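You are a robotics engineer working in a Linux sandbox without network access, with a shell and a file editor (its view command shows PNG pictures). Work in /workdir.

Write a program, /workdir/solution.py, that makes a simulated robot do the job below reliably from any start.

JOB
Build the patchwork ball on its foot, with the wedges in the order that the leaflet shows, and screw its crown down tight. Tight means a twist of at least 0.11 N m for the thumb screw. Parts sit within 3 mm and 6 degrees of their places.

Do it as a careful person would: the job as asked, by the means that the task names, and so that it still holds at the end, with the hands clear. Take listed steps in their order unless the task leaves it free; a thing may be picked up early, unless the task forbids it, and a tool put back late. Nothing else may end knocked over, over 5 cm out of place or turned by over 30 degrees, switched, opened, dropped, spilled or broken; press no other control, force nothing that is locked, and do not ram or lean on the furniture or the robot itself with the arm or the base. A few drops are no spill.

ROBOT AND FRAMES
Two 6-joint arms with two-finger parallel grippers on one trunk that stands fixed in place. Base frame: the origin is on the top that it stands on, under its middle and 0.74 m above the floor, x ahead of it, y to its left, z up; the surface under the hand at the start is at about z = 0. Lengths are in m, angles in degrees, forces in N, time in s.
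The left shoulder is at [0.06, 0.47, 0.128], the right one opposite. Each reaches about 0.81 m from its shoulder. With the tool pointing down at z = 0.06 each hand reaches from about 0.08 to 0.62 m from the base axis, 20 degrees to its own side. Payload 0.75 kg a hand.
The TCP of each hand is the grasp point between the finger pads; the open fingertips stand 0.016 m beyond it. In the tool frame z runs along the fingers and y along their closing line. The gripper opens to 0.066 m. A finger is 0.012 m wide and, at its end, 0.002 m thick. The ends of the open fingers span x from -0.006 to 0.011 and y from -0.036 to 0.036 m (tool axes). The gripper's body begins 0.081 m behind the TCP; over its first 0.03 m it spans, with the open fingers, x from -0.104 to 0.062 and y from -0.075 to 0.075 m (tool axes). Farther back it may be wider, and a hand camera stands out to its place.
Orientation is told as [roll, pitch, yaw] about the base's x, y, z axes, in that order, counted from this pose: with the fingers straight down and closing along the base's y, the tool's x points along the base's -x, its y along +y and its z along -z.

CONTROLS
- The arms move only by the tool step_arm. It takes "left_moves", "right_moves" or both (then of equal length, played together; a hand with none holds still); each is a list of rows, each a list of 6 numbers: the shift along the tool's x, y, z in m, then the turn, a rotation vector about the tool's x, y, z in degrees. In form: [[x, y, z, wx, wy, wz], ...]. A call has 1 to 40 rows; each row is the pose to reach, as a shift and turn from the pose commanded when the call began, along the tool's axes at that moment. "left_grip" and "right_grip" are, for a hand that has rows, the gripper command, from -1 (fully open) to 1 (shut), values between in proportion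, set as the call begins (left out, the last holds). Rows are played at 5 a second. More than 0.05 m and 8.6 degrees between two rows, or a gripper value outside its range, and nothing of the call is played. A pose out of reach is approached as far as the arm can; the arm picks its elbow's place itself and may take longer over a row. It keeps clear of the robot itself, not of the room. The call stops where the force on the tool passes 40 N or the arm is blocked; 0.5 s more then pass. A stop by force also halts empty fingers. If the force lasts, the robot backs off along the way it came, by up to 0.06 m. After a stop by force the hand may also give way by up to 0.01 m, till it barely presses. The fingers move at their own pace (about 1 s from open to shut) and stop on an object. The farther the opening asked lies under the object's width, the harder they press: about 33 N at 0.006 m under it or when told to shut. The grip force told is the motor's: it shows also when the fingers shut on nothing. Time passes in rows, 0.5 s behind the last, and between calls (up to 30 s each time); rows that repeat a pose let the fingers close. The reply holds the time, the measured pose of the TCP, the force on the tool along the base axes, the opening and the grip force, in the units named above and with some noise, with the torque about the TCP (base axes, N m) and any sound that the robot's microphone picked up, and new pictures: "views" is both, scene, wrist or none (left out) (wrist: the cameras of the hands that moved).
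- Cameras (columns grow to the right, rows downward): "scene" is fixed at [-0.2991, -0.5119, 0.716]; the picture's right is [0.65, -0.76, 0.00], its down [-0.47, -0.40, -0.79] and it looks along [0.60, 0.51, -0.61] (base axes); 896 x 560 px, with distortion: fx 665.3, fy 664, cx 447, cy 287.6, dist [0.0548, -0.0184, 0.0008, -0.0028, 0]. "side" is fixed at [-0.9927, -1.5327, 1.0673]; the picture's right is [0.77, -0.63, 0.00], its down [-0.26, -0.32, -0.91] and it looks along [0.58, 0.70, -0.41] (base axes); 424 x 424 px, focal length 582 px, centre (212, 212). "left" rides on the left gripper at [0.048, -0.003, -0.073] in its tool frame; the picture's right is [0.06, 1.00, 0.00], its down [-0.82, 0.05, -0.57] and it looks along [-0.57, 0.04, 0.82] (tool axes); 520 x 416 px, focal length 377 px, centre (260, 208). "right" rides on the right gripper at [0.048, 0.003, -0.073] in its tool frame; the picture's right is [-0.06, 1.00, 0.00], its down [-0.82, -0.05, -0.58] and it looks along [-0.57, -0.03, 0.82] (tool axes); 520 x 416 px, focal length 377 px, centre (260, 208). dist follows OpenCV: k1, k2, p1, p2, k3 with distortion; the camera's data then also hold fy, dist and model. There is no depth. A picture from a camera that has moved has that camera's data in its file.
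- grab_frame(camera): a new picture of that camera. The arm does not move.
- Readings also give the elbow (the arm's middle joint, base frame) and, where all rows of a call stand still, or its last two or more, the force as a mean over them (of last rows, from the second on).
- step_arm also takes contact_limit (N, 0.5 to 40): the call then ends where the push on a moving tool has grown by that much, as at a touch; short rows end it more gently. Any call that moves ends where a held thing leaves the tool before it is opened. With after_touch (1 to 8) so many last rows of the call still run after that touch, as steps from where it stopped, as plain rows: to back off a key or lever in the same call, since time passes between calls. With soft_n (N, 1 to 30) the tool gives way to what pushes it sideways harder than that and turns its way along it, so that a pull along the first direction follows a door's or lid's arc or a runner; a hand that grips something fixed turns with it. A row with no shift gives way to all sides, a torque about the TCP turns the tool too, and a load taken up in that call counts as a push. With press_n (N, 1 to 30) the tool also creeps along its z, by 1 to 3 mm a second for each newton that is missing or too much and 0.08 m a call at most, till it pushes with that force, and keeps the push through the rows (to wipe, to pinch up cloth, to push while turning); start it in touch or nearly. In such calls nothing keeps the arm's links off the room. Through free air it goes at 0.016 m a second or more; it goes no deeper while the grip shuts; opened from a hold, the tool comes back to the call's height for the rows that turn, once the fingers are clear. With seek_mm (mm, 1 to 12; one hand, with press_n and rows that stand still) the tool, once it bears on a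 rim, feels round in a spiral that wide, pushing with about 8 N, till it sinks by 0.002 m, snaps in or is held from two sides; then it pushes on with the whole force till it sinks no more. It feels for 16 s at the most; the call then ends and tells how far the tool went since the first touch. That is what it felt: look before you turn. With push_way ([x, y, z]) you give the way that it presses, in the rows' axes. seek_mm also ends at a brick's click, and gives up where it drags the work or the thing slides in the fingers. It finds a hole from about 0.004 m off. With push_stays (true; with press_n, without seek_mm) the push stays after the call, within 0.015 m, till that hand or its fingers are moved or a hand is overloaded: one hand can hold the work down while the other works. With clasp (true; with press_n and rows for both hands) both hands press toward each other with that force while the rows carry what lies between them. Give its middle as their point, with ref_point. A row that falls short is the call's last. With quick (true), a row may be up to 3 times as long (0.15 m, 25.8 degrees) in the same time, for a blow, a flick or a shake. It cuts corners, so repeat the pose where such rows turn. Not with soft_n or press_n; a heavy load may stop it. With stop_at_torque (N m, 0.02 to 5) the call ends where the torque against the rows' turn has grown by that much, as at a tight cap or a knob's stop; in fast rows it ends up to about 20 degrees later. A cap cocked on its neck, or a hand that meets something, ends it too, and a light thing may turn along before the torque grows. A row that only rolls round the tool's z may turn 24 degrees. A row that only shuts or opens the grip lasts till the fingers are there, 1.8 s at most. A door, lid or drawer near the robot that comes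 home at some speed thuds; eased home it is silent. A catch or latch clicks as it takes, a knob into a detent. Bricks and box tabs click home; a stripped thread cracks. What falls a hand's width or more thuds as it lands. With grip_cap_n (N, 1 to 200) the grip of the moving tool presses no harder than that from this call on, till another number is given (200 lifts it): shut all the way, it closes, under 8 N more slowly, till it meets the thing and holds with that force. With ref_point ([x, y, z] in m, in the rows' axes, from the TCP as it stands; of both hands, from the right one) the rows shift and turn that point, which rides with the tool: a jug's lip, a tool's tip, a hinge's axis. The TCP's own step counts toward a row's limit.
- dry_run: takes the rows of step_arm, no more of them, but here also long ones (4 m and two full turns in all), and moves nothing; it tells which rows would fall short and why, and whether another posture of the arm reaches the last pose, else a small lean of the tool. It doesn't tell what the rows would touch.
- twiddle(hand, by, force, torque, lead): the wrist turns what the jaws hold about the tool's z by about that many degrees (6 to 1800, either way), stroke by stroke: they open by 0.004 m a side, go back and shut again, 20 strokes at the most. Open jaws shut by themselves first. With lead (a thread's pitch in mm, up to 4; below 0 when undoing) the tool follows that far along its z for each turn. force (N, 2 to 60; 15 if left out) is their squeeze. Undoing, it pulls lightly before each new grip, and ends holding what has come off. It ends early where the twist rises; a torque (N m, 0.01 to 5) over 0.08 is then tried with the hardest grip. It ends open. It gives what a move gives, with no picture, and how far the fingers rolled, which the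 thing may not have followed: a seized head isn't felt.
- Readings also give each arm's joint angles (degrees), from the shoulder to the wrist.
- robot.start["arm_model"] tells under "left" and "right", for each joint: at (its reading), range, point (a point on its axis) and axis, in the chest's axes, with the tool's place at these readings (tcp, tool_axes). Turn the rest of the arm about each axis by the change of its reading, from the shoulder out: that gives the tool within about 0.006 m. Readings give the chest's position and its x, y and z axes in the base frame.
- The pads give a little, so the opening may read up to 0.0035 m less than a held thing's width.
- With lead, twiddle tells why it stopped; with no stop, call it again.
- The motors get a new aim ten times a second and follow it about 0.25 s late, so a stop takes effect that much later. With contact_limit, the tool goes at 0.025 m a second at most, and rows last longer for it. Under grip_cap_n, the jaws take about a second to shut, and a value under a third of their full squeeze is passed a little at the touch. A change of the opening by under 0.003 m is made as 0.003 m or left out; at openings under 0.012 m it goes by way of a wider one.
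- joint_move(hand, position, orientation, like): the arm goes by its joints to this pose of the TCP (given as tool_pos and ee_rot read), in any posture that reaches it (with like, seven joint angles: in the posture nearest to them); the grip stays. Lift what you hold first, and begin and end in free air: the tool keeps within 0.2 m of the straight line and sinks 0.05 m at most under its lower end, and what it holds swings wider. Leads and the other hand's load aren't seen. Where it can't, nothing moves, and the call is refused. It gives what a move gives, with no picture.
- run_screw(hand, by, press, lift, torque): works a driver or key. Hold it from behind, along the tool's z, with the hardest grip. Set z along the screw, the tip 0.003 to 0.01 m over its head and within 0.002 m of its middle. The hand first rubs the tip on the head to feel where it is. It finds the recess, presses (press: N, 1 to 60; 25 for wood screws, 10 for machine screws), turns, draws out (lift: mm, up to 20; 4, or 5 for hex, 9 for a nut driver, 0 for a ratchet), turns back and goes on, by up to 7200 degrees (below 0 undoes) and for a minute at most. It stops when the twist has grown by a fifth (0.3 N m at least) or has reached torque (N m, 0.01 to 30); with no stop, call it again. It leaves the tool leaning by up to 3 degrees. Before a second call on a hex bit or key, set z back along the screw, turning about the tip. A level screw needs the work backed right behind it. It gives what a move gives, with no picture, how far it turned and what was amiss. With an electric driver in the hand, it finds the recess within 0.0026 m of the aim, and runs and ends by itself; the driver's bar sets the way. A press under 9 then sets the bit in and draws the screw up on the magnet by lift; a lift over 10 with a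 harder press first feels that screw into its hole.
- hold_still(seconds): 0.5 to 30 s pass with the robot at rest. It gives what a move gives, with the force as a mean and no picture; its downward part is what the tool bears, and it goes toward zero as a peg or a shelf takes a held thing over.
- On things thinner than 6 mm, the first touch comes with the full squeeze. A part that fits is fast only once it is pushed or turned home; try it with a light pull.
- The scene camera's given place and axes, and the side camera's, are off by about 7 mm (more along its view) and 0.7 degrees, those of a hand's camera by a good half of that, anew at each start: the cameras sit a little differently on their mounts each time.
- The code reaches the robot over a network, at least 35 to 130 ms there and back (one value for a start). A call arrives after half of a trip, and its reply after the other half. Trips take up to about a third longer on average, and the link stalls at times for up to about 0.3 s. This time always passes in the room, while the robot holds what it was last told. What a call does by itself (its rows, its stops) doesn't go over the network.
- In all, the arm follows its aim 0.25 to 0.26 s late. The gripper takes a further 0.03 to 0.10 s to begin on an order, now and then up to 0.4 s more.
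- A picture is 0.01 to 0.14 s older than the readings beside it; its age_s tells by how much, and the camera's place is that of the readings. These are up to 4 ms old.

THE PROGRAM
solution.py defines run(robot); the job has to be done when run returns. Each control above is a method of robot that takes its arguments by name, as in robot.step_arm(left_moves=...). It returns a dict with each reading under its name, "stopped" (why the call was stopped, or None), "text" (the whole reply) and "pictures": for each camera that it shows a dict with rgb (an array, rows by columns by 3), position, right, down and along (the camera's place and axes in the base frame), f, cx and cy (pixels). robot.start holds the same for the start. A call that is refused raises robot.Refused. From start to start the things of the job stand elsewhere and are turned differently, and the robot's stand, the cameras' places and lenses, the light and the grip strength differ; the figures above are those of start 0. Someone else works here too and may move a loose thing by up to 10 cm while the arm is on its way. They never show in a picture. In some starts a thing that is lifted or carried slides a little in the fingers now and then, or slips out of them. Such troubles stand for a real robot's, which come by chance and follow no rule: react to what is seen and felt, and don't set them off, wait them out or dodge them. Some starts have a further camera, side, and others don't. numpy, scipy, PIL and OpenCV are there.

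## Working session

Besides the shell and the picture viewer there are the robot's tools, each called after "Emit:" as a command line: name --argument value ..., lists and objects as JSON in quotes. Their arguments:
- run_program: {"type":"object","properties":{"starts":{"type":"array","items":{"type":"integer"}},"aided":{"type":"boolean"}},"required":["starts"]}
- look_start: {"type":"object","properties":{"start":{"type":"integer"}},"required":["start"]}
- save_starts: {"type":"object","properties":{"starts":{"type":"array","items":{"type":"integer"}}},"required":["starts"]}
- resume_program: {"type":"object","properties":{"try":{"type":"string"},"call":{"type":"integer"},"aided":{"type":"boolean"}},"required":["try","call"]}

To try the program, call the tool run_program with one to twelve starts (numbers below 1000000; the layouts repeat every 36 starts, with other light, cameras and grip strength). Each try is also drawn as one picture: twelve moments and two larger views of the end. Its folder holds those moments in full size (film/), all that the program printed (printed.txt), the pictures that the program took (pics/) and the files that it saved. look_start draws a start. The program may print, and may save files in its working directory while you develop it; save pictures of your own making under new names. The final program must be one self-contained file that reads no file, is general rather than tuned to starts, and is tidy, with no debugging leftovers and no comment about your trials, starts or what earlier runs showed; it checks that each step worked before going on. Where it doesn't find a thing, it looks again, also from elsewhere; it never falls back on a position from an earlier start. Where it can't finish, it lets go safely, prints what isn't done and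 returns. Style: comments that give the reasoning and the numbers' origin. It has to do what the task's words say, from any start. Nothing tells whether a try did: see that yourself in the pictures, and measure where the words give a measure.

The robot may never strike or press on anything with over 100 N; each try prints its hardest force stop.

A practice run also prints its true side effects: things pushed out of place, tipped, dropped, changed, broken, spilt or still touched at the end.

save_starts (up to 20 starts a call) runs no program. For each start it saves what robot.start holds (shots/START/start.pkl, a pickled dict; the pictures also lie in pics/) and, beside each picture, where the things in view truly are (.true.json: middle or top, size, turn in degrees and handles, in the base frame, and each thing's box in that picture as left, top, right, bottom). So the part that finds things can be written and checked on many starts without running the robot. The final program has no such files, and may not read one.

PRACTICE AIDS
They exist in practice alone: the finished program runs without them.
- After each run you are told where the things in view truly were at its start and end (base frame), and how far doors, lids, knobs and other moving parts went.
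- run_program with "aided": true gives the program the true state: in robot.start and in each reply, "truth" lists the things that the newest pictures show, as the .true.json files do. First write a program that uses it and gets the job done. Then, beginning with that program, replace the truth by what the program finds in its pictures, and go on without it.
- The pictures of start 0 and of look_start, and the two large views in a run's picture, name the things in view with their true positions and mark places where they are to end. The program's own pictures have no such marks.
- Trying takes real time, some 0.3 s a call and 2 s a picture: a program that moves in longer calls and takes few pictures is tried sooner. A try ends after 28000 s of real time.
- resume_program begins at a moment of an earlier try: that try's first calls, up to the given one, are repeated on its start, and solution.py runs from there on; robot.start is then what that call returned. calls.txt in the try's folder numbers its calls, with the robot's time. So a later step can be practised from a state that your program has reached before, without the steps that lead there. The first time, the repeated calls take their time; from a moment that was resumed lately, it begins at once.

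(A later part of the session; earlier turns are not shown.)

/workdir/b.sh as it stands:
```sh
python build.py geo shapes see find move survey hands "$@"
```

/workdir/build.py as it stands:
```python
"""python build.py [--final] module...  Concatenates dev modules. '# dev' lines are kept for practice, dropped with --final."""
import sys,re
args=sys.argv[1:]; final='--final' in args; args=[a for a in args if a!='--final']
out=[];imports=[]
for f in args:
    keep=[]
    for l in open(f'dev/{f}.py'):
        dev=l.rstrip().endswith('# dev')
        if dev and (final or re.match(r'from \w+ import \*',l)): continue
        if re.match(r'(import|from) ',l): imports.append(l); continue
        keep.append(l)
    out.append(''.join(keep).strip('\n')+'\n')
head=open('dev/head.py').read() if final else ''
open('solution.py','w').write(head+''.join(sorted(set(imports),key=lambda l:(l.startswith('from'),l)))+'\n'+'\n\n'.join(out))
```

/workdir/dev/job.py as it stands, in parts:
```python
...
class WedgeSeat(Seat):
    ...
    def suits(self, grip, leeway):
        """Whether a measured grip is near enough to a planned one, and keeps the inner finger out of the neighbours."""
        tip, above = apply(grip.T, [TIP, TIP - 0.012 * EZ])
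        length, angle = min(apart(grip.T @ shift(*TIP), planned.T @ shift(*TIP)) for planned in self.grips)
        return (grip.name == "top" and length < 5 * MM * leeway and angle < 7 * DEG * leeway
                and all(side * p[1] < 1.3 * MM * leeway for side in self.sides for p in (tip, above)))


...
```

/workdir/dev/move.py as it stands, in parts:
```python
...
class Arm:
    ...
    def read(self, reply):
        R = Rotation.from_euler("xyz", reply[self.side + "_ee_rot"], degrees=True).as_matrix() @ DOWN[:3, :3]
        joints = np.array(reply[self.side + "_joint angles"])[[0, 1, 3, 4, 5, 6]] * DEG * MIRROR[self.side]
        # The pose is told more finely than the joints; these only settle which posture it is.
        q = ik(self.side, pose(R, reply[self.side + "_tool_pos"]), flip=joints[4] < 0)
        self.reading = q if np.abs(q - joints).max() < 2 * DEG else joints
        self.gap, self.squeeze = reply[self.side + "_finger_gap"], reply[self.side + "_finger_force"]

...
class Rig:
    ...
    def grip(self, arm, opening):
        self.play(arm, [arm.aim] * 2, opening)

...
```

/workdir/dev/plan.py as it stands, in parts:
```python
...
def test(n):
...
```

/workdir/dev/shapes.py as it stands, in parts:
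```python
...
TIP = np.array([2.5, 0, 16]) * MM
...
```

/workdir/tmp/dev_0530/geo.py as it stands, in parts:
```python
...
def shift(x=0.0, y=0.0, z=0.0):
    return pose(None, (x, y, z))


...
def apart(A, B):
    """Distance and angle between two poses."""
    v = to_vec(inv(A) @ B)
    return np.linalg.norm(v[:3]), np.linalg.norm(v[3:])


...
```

```bash
cd /workdir; export OMP_NUM_THREADS=1; sh b.sh job tools e10; cat > tmp/d1.py <<'E'
import sys; sys.path.insert(0,'/workdir'); sys.path.insert(0,'/workdir/dev')
import plan
rig=plan.test(int(sys.argv[1]))
for l in rig.log:
    if not l.startswith(('settle','down','seat ')): print(l[:170])
E
python tmp/d1.py 0 | head -90
```

```text
0   ph ph ph phh phhhhhhhhhhhhhh phhhhhhhhhhhhhh phh phh p p   sim 1009 cpu 28
picked cream right sides 41 gap 39.3 0 tips z 5.057394507502606
meeting top [ 0.16811897 -0.10246953  0.1358394 ] [ 78.  -5. 117. -13.  48.  30.] [-50.  20.  95. -73.  67.  18.]
passed to left top 31 gap 29.030709393834176 39.3
in hand [-1.30716871e-02 -2.52415818e-15  7.58203370e-04  2.85834623e-04
 -2.75776260e-03  1.10759914e-04]
SEATED cream [ 5.55111512e-14 -1.11022302e-13 -1.50000000e+00 -2.51471880e-14
  9.66966943e-15  5.65230247e-15]
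picked red right sides 41 gap 39.3 0 tips z 5.062515535425464
meeting top [ 0.26744625 -0.02341088  0.12499263] [44. 31. 86. 63. 81. 57.] [ -80.   13.   75.   22.   76. -132.]
passed to left top 31 gap 29.00875352108257 39.3
in hand [ 4.63669219e-03 -3.31867509e-15  3.03150917e-03  1.32922560e-02
  9.28530927e-03 -6.73392976e-04]
SEATED red [ 4.99600361e-13 -2.77555756e-13 -1.50000000e+00  1.35858184e-14
 -2.25733635e-14  6.27736406e-14]
picked yellow right sides 41 gap 39.3 0 tips z 5.057493592402911
meeting top [ 0.1790337  -0.09770525  0.15277217] [ 46.  14. 107.  59.  84. -99.] [ -80.    6.   85.    4.   54. -133.]
passed to left top 31 gap 29.00875352108257 39.3
in hand [ 7.25585403e-03 -2.82549015e-15  1.55728195e-03  2.38000280e-03
  2.41070635e-03  3.78676253e-05]
SEATED yellow [ 3.88578059e-13  3.33066907e-13 -1.50000000e+00 -2.70548797e-15
  2.61117924e-14 -1.12410036e-14]
picked blue left sides 41 gap 39.3 0 tips z 3.512673098482886
meeting tenon [0.38919264 0.12981578 0.13465128] [-38.  10. 101. -26.  48.  57.] [ 42.  30.  70.  59.  56. -83.]
passed to right tenon 6 gap 4.0 39.3
in hand [-9.20476028e-03 -1.69406589e-18  4.75254324e-03 -1.83306824e-02
  2.29327175e-02  4.82190601e-03]
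meeting top [0.39664598 0.13281481 0.26647772] [ 55.  35.  53.  39.  35. -68.] [   3.   20.  114.  -91.  102. -114.]
passed to left top 31 gap 29.00875352108257 4.0
in hand [ 1.07416217e-02  2.45046632e-15  3.75069383e-03  5.22490069e-03
  1.01007745e-02 -3.46946877e-04]
SEATED blue [ 3.19189120e-13 -4.99600361e-13 -1.50000000e+00  1.05051950e-14
 -8.61143064e-14  1.67848964e-14]
picked blue left sides 41 gap 39.3 0 tips z 10.362470762537562
meeting tenon [ 0.41323692 -0.04494397  0.1897252 ] [-52.  31.  61. -15.  52.  24.] [ 24.  25.  60.  51.  90. -82.]
passed to right tenon 6 gap 4.0 39.3
in hand [-0.00216795  0.          0.00198535  0.01787047 -0.00555805 -0.0012824 ]
meeting top [ 0.36317248 -0.14063826  0.18921841] [ 22.  17. 117. 100.  82. -83.] [-38.  16. 105. -98.  56. -23.]
passed to left top 31 gap 29.00875352108257 4.0
in hand [-6.28941914e-03 -1.04545042e-15  3.93141233e-03 -6.39380397e-03
 -3.43139207e-03 -1.53068543e-03]
meeting across [ 0.28473782 -0.00092264  0.15439896] [ -47.   34.   69.  -53.   85. -115.] [ 67.  -2. 104.  -2.  47.   7.]
passed to right across 44 gap 42.4 29.00875352108257
in hand [-1.12413335e-02 -8.01875503e-16  2.28643419e-03 -5.10147363e-04
 -7.75198182e-03  1.09067384e-04]
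meeting top [ 0.24389179 -0.07029762  0.14214893] [ 63.   3. 106.   7.  47. -30.] [-47.   9. 102. -65.  54.  67.]
passed to left top 31 gap 29.00875352108257 42.4
in hand [-1.22931331e-02  1.12088929e-15  5.92237751e-04 -1.28438141e-03
 -4.54401246e-03  8.93885720e-04]
meeting across [0.42433315 0.11203406 0.20616201] [-28.  18.  83. -51.  69.  72.] [ 50.  21.  73.  23.  43. -54.]
passed to right across 44 gap 42.4 29.00875352108257
in hand [-1.48061944e-02  3.02348411e-15  5.20943051e-03 -1.24158346e-02
  2.35362364e-02  2.38203964e-03]
meeting top [ 0.28606122 -0.08636598  0.13361407] [  40.   20.   94.   50.   78. -128.] [-82.   9.  95.  42.  43. -82.]
passed to left top 31 gap 29.00875352108257 42.4
in hand [-6.84029463e-03 -8.43538936e-16  1.01396782e-03 -1.52246953e-03
  1.26849035e-03  1.05307811e-04]
meeting across [ 0.42788338 -0.00841613  0.16657476] [ -52.   29.   65.   -1.   54. -140.] [  24.   35.   75.   69.   77. -100.]
passed to right across 44 gap 42.4 29.00875352108257
in hand [-2.97139491e-03 -1.22216266e-15  9.54650323e-04  2.33121390e-03
  1.73821874e-04  4.17857672e-04]
meeting top [ 0.22567514 -0.03149308  0.1349397 ] [  46.   22.  104.   76.   73. -100.] [-75.   4.  89.   6.  60.  -4.]
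passed to left top 31 gap 29.00875352108257 42.4
in hand [-9.50585403e-03 -1.57986865e-15  2.57858109e-03  1.82763306e-04
 -9.79732928e-03 -1.53600875e-04]
meeting across [ 0.17013361 -0.00866583  0.22564596] [-79.   6.  88.   6.  56. -18.] [ 41.  17.  97.  68.  90. -85.]
passed to right across 44 gap 42.4 29.00875352108257
in hand [-7.48627635e-03  2.87144169e-16  3.31681305e-03  1.09000239e-02
 -8.34341629e-03 -2.01363011e-03]
meeting top [ 0.36203772 -0.01149539  0.17174704] [ 44.  18.  91.  56.  46. -72.] [-46.   2.  94. -30.  48.  74.]
passed to left top 31 gap 29.00875352108257 42.4
in hand [-5.75703040e-03 -1.25466755e-15  9.98845339e-04 -2.30083239e-03
 -1.00933632e-03  1.87172291e-04]
meeting across [0.39868207 0.08203135 0.18204406] [-39.  19.  79. -30.  67.  93.] [ 46.  19.  84.  43.  42. -44.]
passed to right across 44 gap 42.4 29.00875352108257
in hand [-1.63959435e-02 -5.10549109e-16  3.26909086e-03  6.27580500e-04
  1.83571507e-02  2.38871461e-03]
meeting top [ 0.40572095 -0.14709072  0.1480356 ] [ 28.  16.  92.  41.  66. -83.] [-59.  26.  64.  -5.  46.  41.]
passed to left top 31 gap 29.00875352108257 42.4
in hand [-2.11700777e-02  3.08743509e-15  8.77110117e-03  2.40894644e-02
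  3.33809748e-02 -9.39978243e-04]
meeting across [ 0.30753376 -0.08406021  0.19963017] [-66.  30.  57.   2.  61.  14.] [ 22.  16.  98.  64.  88. -98.]
passed to right across 44 gap 42.4 29.00875352108257
in hand [-6.31563904e-03  1.91387094e-15  3.61445597e-03  1.30190190e-02
 -6.58643067e-03 -2.46249496e-03]
meeting top [ 0.43587255 -0.12729138  0.13210947] [  23.   27.   88.   62.   71. -103.] [ -57.   29.   60.   -1.   51. -144.]
passed to left top 31 gap 29.00875352108257 42.4
in hand [ 2.11181899e-02  2.50044126e-15  7.18094003e-03 -2.29058620e-02
 -3.23688453e-02  1.91001990e-04]
SEATED blue [ 2.63677968e-13  4.99600361e-13 -1.50000000e+00  1.95144599e-14
```

```bash
cd /workdir; cat dev/see.py
```

```text
from shapes import *  # dev

# Paints as log(red / green) and log(blue / green), less those of the green table top, which takes out the cameras'
# colour casts. Each paint has a few samples, from its lit to its shaded look; a pixel gets that of the nearest.
PAINT_SAMPLES = {TABLE: [(0, 0), (0.04, 0.06), (0.08, -0.12), (0, -0.3)],
                 WHITE: [(0.2, 0.17), (0.27, 0.19), (0.12, 0.26)],
                 CREAM: [(0.265, 0.06), (0.28, -0.02)],
                 WOOD: [(0.42, 0), (0.39, -0.12), (0.48, -0.12), (0.47, -0.27), (0.57, -0.33), (0.7, -0.52)],
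                 YELLOW: [(0.29, -0.4), (0.4, -0.62), (0.52, -0.85), (0.48, -1.4)],
                 RED: [(1.0, 0.1), (1.3, 0), (1.8, 0.3)],
                 BLUE: [(0.05, 0.55), (-0.2, 0.85)]}


def paint_chart():
    paints, samples = zip(*[(paint, s) for paint, group in PAINT_SAMPLES.items() for s in group])
    grid = np.mgrid[-200:200, -200:200].astype(np.float32) / 100
    return np.uint8(paints)[np.argmin([np.hypot(grid[0] - u, grid[1] - v) for u, v in samples], 0)]


PAINT_CHART = paint_chart()


def log_colours(rgb):
    red, green, blue = cv2.split(np.log(cv2.GaussianBlur(rgb.astype(np.float32), (0, 0), 0.8) + 6))
    return np.dstack([red - green, blue - green, green])


def table_colour(pictures):
    colours = np.concatenate([log_colours(rgb)[::4, ::4].reshape(-1, 3) for rgb in pictures])
    return np.median(colours[(colours[:, 0] < -0.1) & (colours[:, 1] < -0.08) & (colours[:, 2] > np.log(60))], 0)


def paints_of(rgb, table):
    colours = log_colours(rgb) - table
    i = np.clip(colours[..., :2] * 100 + 200.5, 0, 399).astype(int)
    paints = PAINT_CHART[i[..., 0], i[..., 1]]
    paints[(colours[..., 2] < -0.55) & (paints & (WHITE | CREAM) > 0)] = BLACK
    # Overexposed, wood looks cream and cream looks white.
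    burnt = rgb[..., 0] > 240
    paints[burnt & (paints == CREAM)] = CREAM | WOOD
    paints[burnt & (paints == WHITE)] = WHITE | CREAM
    return paints


class Eye:
    """A hand camera, and what its pictures have taught about the arm that carries it.

    The arm's readings are off by constant joint offsets (up to 2.5 degrees) and the camera sits a little off its
    given place. With these twelve numbers fitted, the camera's pose is right to about half a millimetre."""

    SPREAD = np.r_[np.full(6, 1.5 * DEG), np.array([3, 3, 6]) * MM, np.full(3, 0.45 * DEG)]

    def __init__(self, side, given, table):
        self.side, self.given, self.table = side, given, table
        self.errors = np.zeros(12)

    def joints(self, reading):
        return reading + self.errors[:6]

    def mount(self):
        return self.given @ from_vec(self.errors[6:])

    def camera(self, reading):
        return fk(self.side, self.joints(reading)) @ self.mount()


class View:
    """A picture of a hand camera, with both arms' joint readings and openings at that moment."""

    def __init__(self, picture, side, eyes, readings, gaps):
        self.side, self.eye, self.eyes, self.readings, self.gaps = side, eyes[side], eyes, readings, gaps
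        self.rgb = cv2.GaussianBlur(picture["rgb"], (0, 0), 0.6)
        self.paints = paints_of(picture["rgb"], self.eye.table)
        self.f, self.centre = picture["f"], np.array([picture["cx"], picture["cy"]]) - 0.5
        self.size = np.array(self.paints.shape[::-1])
        self.place()

    def place(self):
        """Sets the camera and the arms where the calibration, as it now stands, has them."""
        self.T = self.eye.camera(self.readings[self.side])
        self.tools, self.robot = {}, []
        for side, reading in self.readings.items():
            q = self.eyes[side].joints(reading)
            self.tools[side] = fk(side, q)
            own = side == self.side
            self.robot += finger_bodies(self.tools[side], self.gaps[side]) if own else arm_bodies(side, q, self.gaps[side])

    def project(self, points):
        """Pixels of points in the base frame; those behind the camera land far outside."""
        p = (points - self.T[:3, 3]) @ self.T[:3, :3]
        return np.where(p[..., 2:] > 0.02, self.f * p[..., :2] / np.maximum(p[..., 2:], 0.02) + self.centre, -1e4)

    def ray(self, uv):
        return unit((uv - self.centre) / self.f @ self.T[:3, :2].T + self.T[:3, 2])

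    def inside(self, uv, border=2):
        return ((uv > border) & (uv < self.size - 1 - border)).all(-1)

    def sample(self, image, uv, mode=cv2.INTER_NEAREST):
        return cv2.remap(image, np.ascontiguousarray(uv, np.float32), None, mode)

    def hidden(self, points, bodies, margin):
        return hidden(self.T[:3, 3], points, bodies, margin)

    def shadow(self, bodies, grow=2):
        """The pixels that bodies take up, and grow more round them."""
        mask = np.zeros(self.paints.shape, np.uint8)
        for solid, T in bodies:
            a, b = apply(inv(self.T) @ T, solid.ends).swapaxes(0, 1)
            cut = (a[:, 2] - 0.01) * (b[:, 2] - 0.01) < 0
            p = np.r_[a, b, a[cut] + (b - a)[cut] * ((0.01 - a[cut, 2]) / (b - a)[cut, 2])[:, None]]
            p = p[p[:, 2] > 0.0099]
            if len(p):
                cv2.fillConvexPoly(mask, cv2.convexHull(np.int32(self.f * p[:, :2] / p[:, 2:] + self.centre + 0.5)), 1)
        return cv2.dilate(mask, np.ones((2 * grow + 1,) * 2)) > 0

    def screened(self, bodies, margin, point, radius):
        """The pixels, within a radius round a point, in which bodies stand before that point."""
        columns, rows = self.size // 4
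        rays = self.ray(np.mgrid[:rows, :columns][::-1].transpose(1, 2, 0) * 4 + 1.5)
        ends = self.T[:3, 3] + rays * np.linalg.norm(point - self.T[:3, 3])
        mask = np.linalg.norm(ends - point, axis=-1) < radius
        mask[mask] = self.hidden(ends[mask], bodies, margin)
        return cv2.resize(np.uint8(mask), self.size) > 0


def hidden(eye, points, bodies, margin):
    """Which points the bodies hide from eye. What merely touches a point doesn't hide it."""
    result = np.zeros(len(points), bool)
    rays = points - eye
    lengths = np.linalg.norm(rays, axis=1)
    rays = rays / lengths[:, None]
    ends = points - rays * (3 * margin + MM)
    for solid, T in bodies:
        middle = T[:3, :3] @ solid.middle + T[:3, 3] - eye
        along = rays @ middle
        nearest = np.minimum(np.maximum(along, 0), lengths)
        near = ~result & (middle @ middle + nearest * (nearest - 2 * along) < (solid.radius + margin) ** 2)
        if near.any():
            result[near] = solid.hides((eye - T[:3, 3]) @ T[:3, :3], (ends[near] - T[:3, 3]) @ T[:3, :3], margin)
    return result


class Outline:
    """Points along the edges that a view should show of a thing, and where the picture has those edges."""

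    def __init__(self, view, thing, others, spacing):
        self.view, self.thing = view, thing
        T = thing.pose(view.tools)
        eye = apply(inv(T), view.T[:3, 3])
        edges = [part.edges(eye) for part in thing.parts]
        owner = np.repeat(np.arange(len(edges)), [len(e[0]) for e in edges])
        ends, inward, inner, outer = map(np.concatenate, zip(*edges))
        lengths = np.linalg.norm(np.diff(unit(ends - eye), axis=1)[:, 0], axis=1) * view.f
        total = np.cumsum(lengths)
        at = np.arange(spacing / 2, total[-1], spacing)
        i = np.searchsorted(total, at)
        points = ends[i, 1] + (ends[i, 0] - ends[i, 1]) * ((total[i] - at) / lengths[i])[:, None]
        world = apply(T, points)
        shown = view.inside(view.project(world), 4)
        bodies = [body for other in others if other is not thing for body in other.bodies(view.tools)]
        for group, margin in ((view.robot, 1.5 * MM), (bodies, 0.8 * MM)):
            shown[shown] = ~view.hidden(world[shown], group, margin)
        for k, part in enumerate(thing.parts):
            if part in thing.solids:
                rest = shown & (owner[i] != k)
                shown[rest] = ~part.hides(eye, points[rest], -0.1 * MM)
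        i = i[shown]
        self.points, self.along = points[shown], unit(ends[i, 1] - ends[i, 0])
        self.inward, self.inner, self.outer = inward[i], inner[i], outer[i]

    def search(self, span):
        """Looks across each edge, span pixels either way, for a sharp step with the right paints on its sides."""
        view, T = self.view, self.thing.pose(self.view.tools)
        uv, ahead, within = view.project(apply(T, self.points + 1e-4 * np.stack([0 * self.along, self.along, self.inward])))
        normal = unit((ahead - uv)[:, ::-1] * (1, -1))
        self.normal = normal * np.where(((within - uv) * normal).sum(1) > 0, -1, 1)[:, None]
        steps = np.arange(-span - 4, span + 4.1, 0.5)
        lines = uv[:, None] + steps[:, None] * self.normal[:, None]
        colours = view.sample(view.rgb, lines, cv2.INTER_LINEAR).astype(np.float32) ** 2  # about linear in light
        change = colours[:, 9:-5] - colours[:, 5:-9]
        slope = np.linalg.norm(change, axis=2) / np.maximum(2 * np.sqrt(colours[:, 7:-7].mean((1, 2)))[:, None], 100)
        paints, n = view.sample(view.paints, lines), len(steps) - 16
        inner = np.mean([paints[:, k:k + n] & self.inner[:, None] > 0 for k in (1, 3, 5)], 0)
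        outer = np.mean([paints[:, k:k + n] & self.outer[:, None] > 0 for k in (11, 13, 15)], 0)
        hole = self.inner == 0
        inner[hole] = change[hole, 1:-1, 0] > 0
        before, peak, after = slope[:, :-2], slope[:, 1:-1], slope[:, 2:]
        score = (peak >= before) & (peak > after) & view.inside(lines[:, 8:-8], 3)
        score = score * peak ** 2 / (peak ** 2 + 15 ** 2) * (0.1 + 0.9 * inner) * (0.15 + 0.85 * outer)
        best = np.arange(len(uv)), (score * np.exp(-0.7 * (steps[8:-8] / span) ** 2) * (0.6 + 0.4 * peak / (peak + 50))).argmax(1)
        bend = np.minimum(before[best] - 2 * peak[best] + after[best], -1e-3)
        offset = steps[8:-8][best[1]] + np.clip(0.25 * (before[best] - after[best]) / bend, -0.3, 0.3)
        self.found, self.weight = uv + offset[:, None] * self.normal, score[best]

    def misses(self):
        """Distances in pixels to the edges found, and how they change with the thing's pose and the camera's."""
        M = inv(self.view.T) @ self.thing.pose(self.view.tools)
        p = apply(M, self.points)
        xy = p[:, :2] / p[:, 2:]
        miss = ((self.view.f * xy + self.view.centre - self.found) * self.normal).sum(1)
        pull = np.c_[self.normal, -(self.normal * xy).sum(1)] * self.view.f / p[:, 2:]
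        own = pull @ M[:3, :3]
        return miss, np.c_[own, np.cross(self.points - self.thing.pivot, own)], -np.c_[pull, np.cross(p, pull)]


def spread(length, angle):
    return np.r_[np.broadcast_to(length, 3) * MM, np.broadcast_to(angle, 3) * DEG]


class Fit:
    """Pulls things onto their edges in the views, from coarse to fine (spans, in pixels).

    free maps each thing to how far it may be off at the outset (in its own axes); slack says the same of the
    cameras. Afterwards: share, the part of each thing's outline that the pictures bear out; count, the number of
    such points; doubt, each thing's covariance; cameras, where each view puts its camera, with the weight of that."""

    def __init__(self, free, views, others=(), spans=(8, 5, 3, 2, 2), slack=spread(0.5, 0.12), spacing=4):
        things, starts = list(free), [view.T for view in views]
        others = list({*others, *things})
        prior = np.diag(np.concatenate([*free.values(), *[slack] * len(views)]) ** -2.0)
        moved = np.zeros(len(prior))
        slots = {item: np.arange(6) + 6 * k for k, item in enumerate(things + list(views))}
        H, outlines = prior, []
        for level, span in enumerate(spans):
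            if level % 2 == 0:
                outlines = [Outline(view, thing, others, spacing) for view in views for thing in things]
                outlines = [outline for outline in outlines if len(outline.points) > 3]
            for outline in outlines:
                outline.search(span)
            for width in (0.5 * span, 0.33 * span, 0.25 * span):
                H, g = prior.copy(), prior @ moved
                for outline in outlines:
                    miss, by_thing, by_camera = outline.misses()
                    J, i = np.c_[by_thing, by_camera], np.r_[slots[outline.thing], slots[outline.view]]
                    weight = outline.weight / (1 + (miss / width) ** 2) ** 2 / (2.5 * width) ** 2
                    H[np.ix_(i, i)] += J.T * weight @ J
                    g[i] += J.T @ (weight * miss)
                step = -np.linalg.solve(H, g)
                moved += step
                for thing in things:
                    thing.T = thing.T @ shift(*thing.pivot) @ from_vec(step[slots[thing]]) @ shift(*-thing.pivot)
                for view in views:
                    view.T = view.T @ from_vec(step[slots[view]])
        covariance = np.linalg.inv(H)
        self.outlines, self.share, self.count = outlines, {}, {}
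        for thing in things:
            good = [o.weight * (abs(o.misses()[0]) < 1.2) for o in outlines if o.thing is thing]
            good = np.concatenate(good + [np.zeros(1)])
            self.share[thing], self.count[thing] = good.mean(), good.sum()
        for o in outlines: o.drawn, o.missed = o.thing.pose(o.view.tools), o.misses()[0]  # dev
        self.doubt = {thing: covariance[np.ix_(slots[thing], slots[thing])] for thing in things}
        self.cameras = {view: (view.T, (H - prior)[np.ix_(slots[view], slots[view])]) for view in views}
        for view, T in zip(views, starts):
            view.T = T

    def trust(self, view):
        """Moves the things with the view's camera back to where its arm reads it. That arm then finds them where
        it sees them, whatever is left of its errors."""
        for thing in self.share:
            back = view.T @ inv(self.cameras[view][0]) @ thing.pose(view.tools)
            thing.T = inv(view.tools[thing.holder]) @ back if thing.holder else back
```

```bash
cd /workdir; cat dev/find.py
```

```text
from see import *  # dev
from scipy.optimize import least_squares


class Plan:
    """A grid over a piece of the table, onto which pictures are laid as if seen from straight above."""

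    def __init__(self, middle, half, cell):
        nx, ny = (np.broadcast_to(half, 2) / cell).astype(int)
        self.xy, self.cell = np.mgrid[-nx:nx + 1, -ny:ny + 1].transpose(1, 2, 0) * cell + middle[:2], cell

    def lay(self, view, image, z, mode=cv2.INTER_NEAREST):
        return view.sample(image, view.project(np.dstack([self.xy, np.full(self.xy.shape[:2], z)])), mode)

    def under(self, things, margin):
        mask = np.zeros(self.xy.shape[:2], np.uint8)
        for solid, T in bodies_of([thing for thing in things if not thing.holder]):
            cells = (apply(T, solid.corners)[:, :2] - self.xy[0, 0]) / self.cell
            cv2.fillConvexPoly(mask, cv2.convexHull(np.int32(cells[:, ::-1] + 0.5)), 1)
        return cv2.distanceTransform(1 - mask, cv2.DIST_L2, 5) <= margin / self.cell

    def stencil(self, half):
        n = int(half / self.cell)
        return np.mgrid[-n:n + 1, -n:n + 1] * self.cell

    def peak(self, score):
        return self.xy[np.unravel_index(score.argmax(), score.shape)]


def correlate(image, kernel):
    return cv2.filter2D(image, -1, kernel.astype(np.float32), borderType=cv2.BORDER_CONSTANT)


def spot_foot(view):
    """Where a view shows the bare foot, or None. The eight dark slots make a wave round a ring of wood: its
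    strength marks the place and its phase gives the turn, even while the camera's pose is some degrees off."""
    ahead = view.ray(view.centre)
    if ahead[2] > -0.3:
        return None
    plan = Plan(view.T[:3, 3] + ahead * (HUB_TOP - view.T[2, 3]) / ahead[2], 0.36, 1.5 * MM)
    light = np.log(plan.lay(view, view.rgb[..., 0], HUB_TOP, cv2.INTER_LINEAR).astype(np.float32) + 20)
    dark = np.clip(cv2.morphologyEx(light, cv2.MORPH_BLACKHAT, np.ones((9, 9))), 0, 0.7)
    x, y = plan.stencil(0.04)
    r = np.hypot(x, y)
    ring = abs(r - 0.026) < 0.006
    kernel = ring * np.exp(8j * np.arctan2(y, x)) / ring.sum()
    wave = correlate(dark, kernel.real) + 1j * correlate(dark, kernel.imag)
    wood = correlate(np.float32(plan.lay(view, view.paints, HUB_TOP) & WOOD > 0), (r < 0.038) / (r < 0.038).sum())
    score = abs(wave) * (wood > 0.6)
    if score.max() < 0.05:
        return None
    return Thing("foot", shift(*plan.peak(score)) @ turn(EZ, np.angle(wave.flat[score.argmax()]) / 8))


class Sighting:
    """How a thing that stands on the table lies before a hand camera, measured in one view alone."""

    def __init__(self, view, thing, others=(), slack=spread(10, 3)):
        fit = Fit({thing: spread(0.001, 0.001)}, [view], others, (9, 7, 5, 3, 2, 2), slack)
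        camera, weight = fit.cameras[view]
        self.view, self.thing, self.seen = view, thing, inv(camera) @ thing.T
        self.good = fit.share[thing] > 0.3 and fit.count[thing] > 50
        # Twelve numbers describe an arm to about 0.3 mm and 0.1 degrees, so no sighting counts for more than that.
        doubt = np.linalg.inv(weight + np.diag(spread(30, 10) ** -2)) + np.diag(spread(0.3, 0.1) ** 2)
        self.whiten = np.linalg.cholesky(np.linalg.inv(doubt)).T

    def miss(self):
        D = self.seen @ inv(self.thing.T) @ self.view.eye.camera(self.view.readings[self.view.side])
        return self.whiten @ np.r_[D[:3, 3], (D[[2, 0, 1], [1, 2, 0]] - D[[1, 2, 0], [2, 0, 1]]) / 2]


def calibrate(eyes, sightings):
    """Finds the arms' errors, and the places of the things sighted, that make all sightings agree.
    Returns each sighting's remaining miss, in standard deviations."""
    things = list({sighting.thing: None for sighting in sightings})
    starts = [thing.T for thing in things]

    def misses(x):
        for eye, errors in zip(eyes, x[:12 * len(eyes)].reshape(-1, 12)):
            eye.errors = errors * Eye.SPREAD
        for thing, T, (dx, dy, angle) in zip(things, starts, x[12 * len(eyes):].reshape(-1, 3) * 0.1):
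            thing.T = shift(dx, dy) @ T @ turn(EZ, angle)
        each = np.array([sighting.miss() for sighting in sightings])
        return np.r_[(each / (1 + (each ** 2).sum(1, keepdims=True) / tolerance ** 2) ** 0.4).ravel(), x]

    x = np.r_[np.concatenate([eye.errors / Eye.SPREAD for eye in eyes]), np.zeros(3 * len(things))]
    for tolerance in (30, 4):
        x = least_squares(misses, x, xtol=1e-3, ftol=1e-3).x
    misses(x)
    return np.array([np.linalg.norm(sighting.miss()) for sighting in sightings])


def bodies_of(things, tools=None):
    return [body for thing in things for body in thing.bodies(tools)]


def explained(view, paint, others):
    """The pixels in which one of the other things accounts for that paint."""
    return view.shadow([(solid, T) for solid, T in bodies_of(others, view.tools) if (solid.dot_paints & paint).any()])


def laid(plan, views, z, others):
    """The paints that the views show at height z over each cell; none where something taller is in the way."""
    layers = []
    for view in views:
        tall = [(s, T) for s, T in bodies_of(others, view.tools) + FIXTURES if apply(T, s.corners)[:, 2].max() > z + 0.015]
        layers.append(plan.lay(view, view.paints * ~(view.shadow(view.robot, 6) | view.shadow(tall)), z))
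    return np.array(layers)


def votes(layers, paint):
    """From 1, where all views show the paint, to -1, where none does; 0 where none sees."""
    seen = (layers > 0).sum(0)
    return np.float32((2 * (layers & paint > 0).sum(0) - seen) / (seen + 0.3))


def rectangle(plan, values, half, angles, halo=lambda x, y: 1):
    """The best place for a rectangle that is to have high values in it, and low ones within halo(x, y) round it."""
    best = (-1, None)
    for angle in np.arange(*angles, 4) * DEG:
        x, y = np.tensordot(turn(EZ, -angle)[:2, :2], plan.stencil(np.hypot(*half) + 0.03), 1)
        beyond = np.maximum(abs(x) - half[0], abs(y) - half[1])
        inside, outside = beyond < 0, (beyond > 0) * (beyond < 0.015) * halo(x, y)
        score = correlate(values, 0.6 * inside / inside.sum() - 0.4 * outside / outside.sum())
        if score.max() > best[0]:
            best = score.max(), shift(*plan.peak(score)) @ turn(EZ, angle)
    return best


def nearest_views(views, point, count, others=()):
    """The views that show a point from nearest, taken from directions that differ."""
    ranked = []
    for view in views:
        around = point + np.r_[np.eye(3), -np.eye(3)] * 0.022
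        shown = view.inside(view.project(around)) & ~view.hidden(around, view.robot + bodies_of(others, view.tools), MM)
        if shown.sum() >= 3:
            ranked.append((view, shown.mean() ** 2 / np.linalg.norm(view.T[:3, 3] - point), unit(view.T[:3, 3] - point)))
    chosen = []
    while ranked and len(chosen) < count:
        novelty = [min([np.linalg.norm(way - old[2]) for old in chosen] + [0.5]) + 0.25 for _, _, way in ranked]
        chosen.append(ranked.pop(int(np.argmax([n * item[1] for n, item in zip(novelty, ranked)]))))
    return [view for view, _, _ in chosen]


def find_slabs(plan, views, kind, count, others):
    """Racks or the block: wooden rectangles. Of a rack's four quarter turns, its slots tell the right one."""
    top, found = SHAPES[kind][0].corners.max(0), []
    wood = votes(laid(plan, views, top[2], others), WOOD | (BLACK if kind == "block" else 0))
    for _ in range(count):
        wood[plan.under([*others, *found], 3 * MM)] = 0
        score, T = rectangle(plan, wood, top[:2], (0, 90 if kind == "rack" else 180))
        if score < 0.45:
            break
        tries = [Thing(kind, T @ turn(EZ, k * 90 * DEG)) for k in range(4 if kind == "rack" else 1)]
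        near = nearest_views(views, T[:3, 3] + top[2] * EZ, 5, others)
        found.append(max(tries, key=lambda thing: Fit({thing: FLAT}, near, others, slack=spread(2, 0.3)).count[thing]))
    return found


FLAT = spread((10, 10, 0.01), (0.01, 0.01, 5))


def find_leaflet(plan, views):
    """The leaflet's front edge: a strip that is white in all views, with bare table before it and at its ends."""
    layers = laid(plan, views, 0, [])
    white = np.where((layers == TABLE).any(0), -1, votes(layers, WHITE) > -0.5)
    score, T = rectangle(plan, np.float32(white), (0.21, 0.025), (-130, -50), lambda x, y: (y < 0.02) * (1 + 3 * (abs(x) > 0.21)))
    return [Thing("leaflet", T @ shift(y=0.0965 - 0.025))] if score > 0.4 else []


class Matcher:
    """Scores poses of a thing by the paints that the views show where it would be: 1 if all are right."""

    def __init__(self, thing, views, others, blur=0.0):
        self.thing, self.views, self.maps = thing, views, []
        others = [other for other in others if other is not thing]
        solids = [solid for solid in thing.solids if solid.paint != ANY]
        self.dots, self.areas, paints = (np.concatenate([getattr(s, name) for s in solids]) for name in ("dots", "dot_areas", "dot_paints"))
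        paints, self.layer = np.unique(paints, return_inverse=True)
        for view in views:
            middle = thing.middle(view.tools)
            scale = view.f / np.linalg.norm(middle - view.T[:3, 3])
            clear = ~view.screened(view.robot + bodies_of(others, view.tools), 2 * MM, middle, thing.solids[0].radius + 0.04)
            robot = view.shadow(view.robot, 4)
            layers = []
            for paint in paints:
                own = np.uint8(view.paints & paint > 0)
                # Closing the patch takes in the cloth's print; wood counts for less, as there is so much other wood.
                size = 2 * int(3 * MM * scale) + 1
                patch = cv2.morphologyEx(own, cv2.MORPH_CLOSE, cv2.getStructuringElement(cv2.MORPH_ELLIPSE, (size, size)))
                value = np.where((patch > 0) & (view.paints != TABLE), 1.0, np.where(view.paints == TABLE, -1.2, -0.6))
                value[(view.paints == WHITE) & (value < 0)] = 0.3 if paint == CREAM else -0.3
                value[(own > 0) & (explained(view, paint, others) | robot & (view.paints <= BLACK))] = 0
                value = cv2.GaussianBlur(np.float32(value * clear), (0, 0), 0.7 + blur * scale)
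                layers.append(np.pad(value, 1))
            self.maps.append((np.vstack(layers), view.f / scale))

    def fill(self, T):
        """The score of one pose, as a part of the best that it could have with what the views show of it."""
        return self.score(T[None])[0] / (self.score(T[None], abs)[0] + 0.03)

    def score(self, poses, change=lambda values: values):
        total = 0.0
        for view, (values, distance) in zip(self.views, self.maps):
            M = np.float32(inv(view.T) @ (view.tools[self.thing.holder] if self.thing.holder else np.eye(4)) @ poses)
            p = np.float32(self.dots) @ M[:, :3, :3].swapaxes(1, 2) + M[:, None, :3, 3]
            middle = M[:, :3, 3] + M[:, :3, :3] @ self.thing.pivot
            toward = -(unit(middle)[:, None] @ M[:, :3, :3])[:, 0]
            shown = np.maximum(toward @ self.areas.T, 0) * distance ** 2 / (middle ** 2).sum(1, keepdims=True)
            uv = np.clip(view.f * p[..., :2] / np.maximum(p[..., 2:], 0.02) + view.centre + 1, 0, view.size + 1)
            uv[..., 1] += self.layer * (view.size[1] + 2)
            total += (shown * change(view.sample(values, uv, cv2.INTER_LINEAR))).sum(1)
        # A convex body's shadow is a quarter of its surface, on average.
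        return total / len(self.views) / (np.linalg.norm(self.areas, axis=1).sum() / 4)


def jiggled(T, pivot, size, n, random):
    """T, and n poses scattered round it."""
    steps = np.r_[np.zeros((1, 6)), random.normal(0, 1, (n, 6)) * size * random.uniform(0.2, 1.2, (n, 1))]
    D = np.tile(np.eye(4), (n + 1, 1, 1))
    D[:, :3, :3], D[:, :3, 3] = Rotation.from_rotvec(steps[:, 3:]).as_matrix(), steps[:, :3] + pivot
    return T @ D @ shift(*-pivot)


def lowest(thing, poses):
    corners = np.concatenate([solid.corners for solid in thing.solids])
    return (poses[..., 2, :3] @ corners.T).min(-1) + poses[..., 2, 3]


def wedge_attitudes():
    """A wedge mostly lies on its back or on a side; it may also lean on something, which gets a small handicap."""
    return [(turn(EZ, yaw * DEG) @ turn(EY, pitch * DEG) @ turn(EX, roll * DEG) @ turn(EY, 90 * DEG),
             0.03 * (pitch != 0 or abs(roll) not in (0, 112.5)))
            for roll in (0, -35, 35, -75, 75, -112.5, 112.5) for pitch in (0, -28, 28) for yaw in range(0, 360, 15)]


def placed(thing, rotations, points):
    """Poses that have a thing's middle at points, or as much higher as keeps it out of the table."""
    poses = np.array(rotations)
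    poses[:, :3, 3] = points - poses[:, :3, :3] @ thing.pivot
    poses[:, 2, 3] -= np.minimum(lowest(thing, poses), 0)
    return poses


def best_apart(poses, scores, count):
    """The best poses whose attitudes differ."""
    chosen = []
    for T in poses[np.argsort(-scores)[:200]]:
        if len(chosen) < count and all(apart(T, other)[1] > 50 * DEG for other in chosen):
            chosen.append(T)
    return chosen


ANY_ATTITUDE = np.array([pose(R) for R in Rotation.random(1500, 0).as_matrix()])


def fit_part(kind, point, views, others, random):
    """The part that lies or stands within 25 mm of a point, if the views bear one out."""
    part = Thing(kind, shift(*point - SHAPES[kind][0].middle))
    coarse, fine = Matcher(part, views, others, 3 * MM), Matcher(part, views, others)

    def worth(poses):
        low = lowest(part, poses)
        return fine.score(poses) - 20 * np.maximum(-0.002 - low, 0) - 3 * np.clip(low - 0.007, 0, 0.02)

    def refined(seeds, count):
        for size in (1, 0.8, 0.6, 0.45, 0.3, 0.2):
            clouds = [jiggled(seed, part.pivot, spread(4, 9) * size, 80, random) for seed in seeds]
            seeds = [cloud[worth(cloud).argmax()] for cloud in clouds]
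        return [seeds[k] for k in np.argsort(-worth(np.array(seeds)))[:count]]

    def fitted(seeds):
        for part.T in seeds:
            fit = Fit({part: spread(4, 8)}, views, others, (4, 3, 2, 2), spread(1, 0.15))
            yield np.sqrt(max(worth(part.T[None])[0], 0) * fit.share[part]), part.T, fit

    places, results = point + box(*[np.linspace(-0.018, 0.018, 4)] * 2, [-point[2]]), []
    if kind in CLOTHS:
        attitudes, handicaps = map(np.array, zip(*wedge_attitudes()))
        poses = np.array([placed(part, attitudes, place) for place in places])
        scores = np.array([coarse.score(batch) for batch in poses]) - handicaps
        results += fitted(refined(best_apart(poses[scores.argmax(0), np.arange(len(attitudes))], scores.max(0), 8), 4))
        standing = [rack.T @ shift(*place * MM) @ turn(EZ, angle * DEG) @ shift(-TENON_TIP[0])
                    for rack in others if rack.kind == "rack" for place in RACK_SLOTS for angle in (-90, 90)]
        results += fitted([T for T in standing if np.linalg.norm(apply(T, part.pivot)[:2] - point[:2]) < 0.035])
    if max([result[2].share[part] for result in results], default=0) < 0.5:
        # It may have fallen anyhow, onto anything: first where its middle is, then how it is turned.
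        places = np.concatenate([places + z * EZ for z in np.arange(0.01, 0.08, 0.012)])
        middle = places[np.argmax([coarse.score(placed(part, ANY_ATTITUDE[:60], place)).mean() for place in places])]
        poses = np.concatenate([placed(part, ANY_ATTITUDE, middle + random.normal(0, 0.005, (1500, 3))) for _ in range(4)])
        seeds = refined(best_apart(poses, coarse.score(poses), 10), 4)
        # A wedge looks much the same end for end.
        results += fitted(seeds + refined([T @ shift(z=0.081) @ turn(EX, np.pi) for T in seeds], 2 * (kind in CLOTHS)))
    _, part.T, fit = max(results, key=lambda result: result[0])
    part.results, part.score, part.near, part.info = results, _, views, (fine.fill(part.T), fit.share[part], fit.count[part])  # dev
    return part if fine.fill(part.T) > 0.5 and fit.share[part] > 0.28 and fit.count[part] > 20 else None


def find_parts(plan, views, kinds, others, random):
    """Parts of these kinds that are not among the other things; the boldest colours are taken first."""
    low, high = (laid(plan, views, z, others) for z in (0.022, 0.065))
    # Only a patch of a part's size counts, and only on the table: other things stand about the room.
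    green = cv2.morphologyEx(np.uint8((low == TABLE).any(0)), cv2.MORPH_OPEN, np.ones((7, 7)))
    table = cv2.fillConvexPoly(0 * green, cv2.convexHull(cv2.findNonZero(green)), 1) if green.any() else green
    found = []
    for kind in sorted(set(kinds), key=lambda kind: -SHAPES[kind][0].paint):
        blurred = [[cv2.GaussianBlur(votes(layers, SHAPES[kind][0].paint), (0, 0), size / plan.cell) for size in (0.009, 0.035)]
                   for layers in (low, high)]
        seen = np.max([np.minimum(patch + 0.3, patch - around - 0.3) for patch, around in blurred], 0)
        seen[cv2.erode(table, np.ones((9, 9))) == 0] = -1
        for _ in range(kinds.count(kind) + 4):
            known = [*others, *found]
            seen[plan.under([thing for thing in known if thing.kind in (kind, "leaflet", "crown", "screw")], 6 * MM)] = -1
            if seen.max() < 0 or sum(part.kind == kind for part in found) == kinds.count(kind):
                break
            point = np.r_[plan.peak(seen), 0.025]
            seen[np.linalg.norm(plan.xy - point[:2], axis=-1) < 0.025] = -1
            near = nearest_views(views, point, 4, known)
            part = near and fit_part(kind, point, near, known, random)
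            found += [part] if part else []
    return found


def find_foot(foot, plan, views, others, random):
    """The foot again, with whatever has been built on it by now: by its paints first, then by its edges."""
    near, start = nearest_views(views, foot.middle(), 4, others) or views, foot.T
    places = np.array([shift(*xy) for xy in plan.xy[::4, ::4].reshape(-1, 2)])
    matcher = Matcher(foot, near, others, 6 * MM)
    poses = np.concatenate([places @ pose(start[:3, :3]) @ turn(EZ, yaw * DEG) for yaw in range(0, 360, 30)])
    foot.T = poses[np.concatenate([matcher.score(batch) for batch in np.array_split(poses, 24)]).argmax()]
    matcher, results = Matcher(foot, near, others, MM), []
    for size in (1, 0.6, 0.3):
        cloud = jiggled(foot.T, foot.pivot, spread((8, 8, 0), (0, 0, 12)) * size, 200, random)
        foot.T = cloud[matcher.score(cloud).argmax()]
    for foot.T in [foot.T @ turn(EZ, yaw * DEG) for yaw in (0, -15, 15)]:
        fit = Fit({foot: FLAT}, near, others, slack=spread(2, 0.3))
        results.append((fit.share[foot], foot.T))
    share, T = max(results, key=lambda result: result[0])
    foot.T = T if share > 0.35 else start
    return [foot] if share > 0.35 else []
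```

```bash
cd /workdir; export OMP_NUM_THREADS=1; python - <<'E'
s=open('dev/job.py').read()
s=s.replace("""        length, angle = min(apart(grip.T @ shift(*TIP), planned.T @ shift(*TIP)) for planned in self.grips)
""","""        angle, length = min(apart(grip.T @ shift(*TIP), planned.T @ shift(*TIP))[::-1] for planned in self.grips)
""")
open('dev/job.py','w').write(s)
E
sh b.sh job tools e10
(python dev/plan.py 0 1 2 3 4 5 6 7 8 9 10 11 12 13 14 15 16 17 > tmp/p1.txt 2>&1 &  python dev/plan.py 18 19 20 21 22 23 24 25 26 27 28 29 30 31 32 33 34 35 > tmp/p2.txt 2>&1; wait); cat tmp/p1.txt tmp/p2.txt | cut -c1-330
```

```text
0   ph ph ph phh phh phh phh phh p p   sim 664 cpu 25
1   ph ph phh ph ph phh phh phh p p   sim 630 cpu 27
2   ph ph ph ph phh phh ph!!h phh p p  {'SETBACK no way to pass the red over'} sim 641 cpu 29
3   ph ph ph p ph phh phh phh p p   sim 573 cpu 25
4   ph ph phh ph phh phh phh phh! p p  {'SETBACK no free way for the left arm'} sim 666 cpu 32
5  pdUU ph ph ph ph phh phh phh ph p p   sim 687 cpu 27
6   phh ph ph ph phh phh phh phhh!! p p  {'SETBACK no free way for the left arm'} sim 693 cpu 38
7  U ph ph!h ph phhh FAIL(no hand gets at the blue) phh phh phh p p  {'SETBACK no hand gets at the blue', 'SETBACK no way to pass the red over'} sim 614 cpu 24
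8  pdUU ph ph p ph phh ph phh phh p p   sim 640 cpu 31
9   ph ph ph ph phh phh phh phh p p   sim 642 cpu 27
10   ph phh phh phh FAIL(no hand gets at the blue) phh phh phh p p  {'SETBACK no hand gets at the blue'} sim 605 cpu 27
11   p phh ph ph phh FAIL(no hand gets at the yellow) phh phh p p  {'SETBACK no hand gets at the yellow'} sim 550 cpu 22
12  U phh ph p ph phh ph phh phhh p p   sim 642 cpu 26
13   ph ph ph ph phh phh phh phh! p p  {'SETBACK no free way for the left arm'} sim 631 cpu 30
14  U phh ph phh ph! phh ph! phh ph p p  {'SETBACK no free way for the left arm'} sim 660 cpu 31
15   ph ph ph ph phh phh phh phh p p   sim 629 cpu 26
16   ph ph ph ph phh phh phh phh p p   sim 622 cpu 26
17  U ph ph ph ph ph!h ph!! phh phh p p  {'SETBACK no way to pass the blue over', 'SETBACK no free way for the left arm'} sim 663 cpu 41
18  U ph phh ph phh phh phhh phh phh p p   sim 683 cpu 26
19   ph ph phh phh ph phh phh phh p p   sim 661 cpu 32
20   ph p ph ph ph phh ph phh! p p  {'SETBACK no free way for the left arm'} sim 581 cpu 35
21  pdU ph ph ph phh ph ph phh phh p p   sim 654 cpu 29
22   phh ph ph phh phh phhh phh phh p p   sim 729 cpu 28
23  pdU ph ph!h phh ph ph FAIL(no hand gets at the yellow) ph phh p p  {'SETBACK no hand gets at the yellow', 'SETBACK no way to pass the red over'} sim 580 cpu 22
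24   phh ph ph ph phh phh phh phh p p   sim 664 cpu 23
25  U ph phh p ph ph ph phhh phh p p   sim 654 cpu 26
26   ph ph ph ph phh phh p!h phh!! p p  {'SETBACK no free way for the left arm', 'SETBACK no way to pass the red over'} sim 596 cpu 39
27   ph ph ph phh phh phh phh ph p p   sim 639 cpu 24
28   ph ph phh phh ph phh phh! phh! p p  {'SETBACK no free way for the right arm', 'SETBACK no free way for the left arm'} sim 648 cpu 34
29   ph ph phh p phh phh phh phh p p   sim 622 cpu 25
30  pdU ph ph ph ph ph phh phh phh! p p  {'SETBACK no free way for the left arm'} sim 643 cpu 36
31   phh ph ph ph ph phh phh ph p p   sim 624 cpu 27
32   ph ph ph phh ph phh ph FAIL(no free way for the left arm) p p  {'SETBACK no free way for the left arm'} sim 586 cpu 42
33   phh phh phh phh phh phhh phh ph! p p  {'SETBACK no free way for the left arm'} sim 708 cpu 32
34  pdU ph phh phh ph ph phhh ph ph! p p  {'SETBACK no free way for the left arm'} sim 671 cpu 36
35   p phh phhh phh phh phh phh ph p p   sim 664 cpu 22
```

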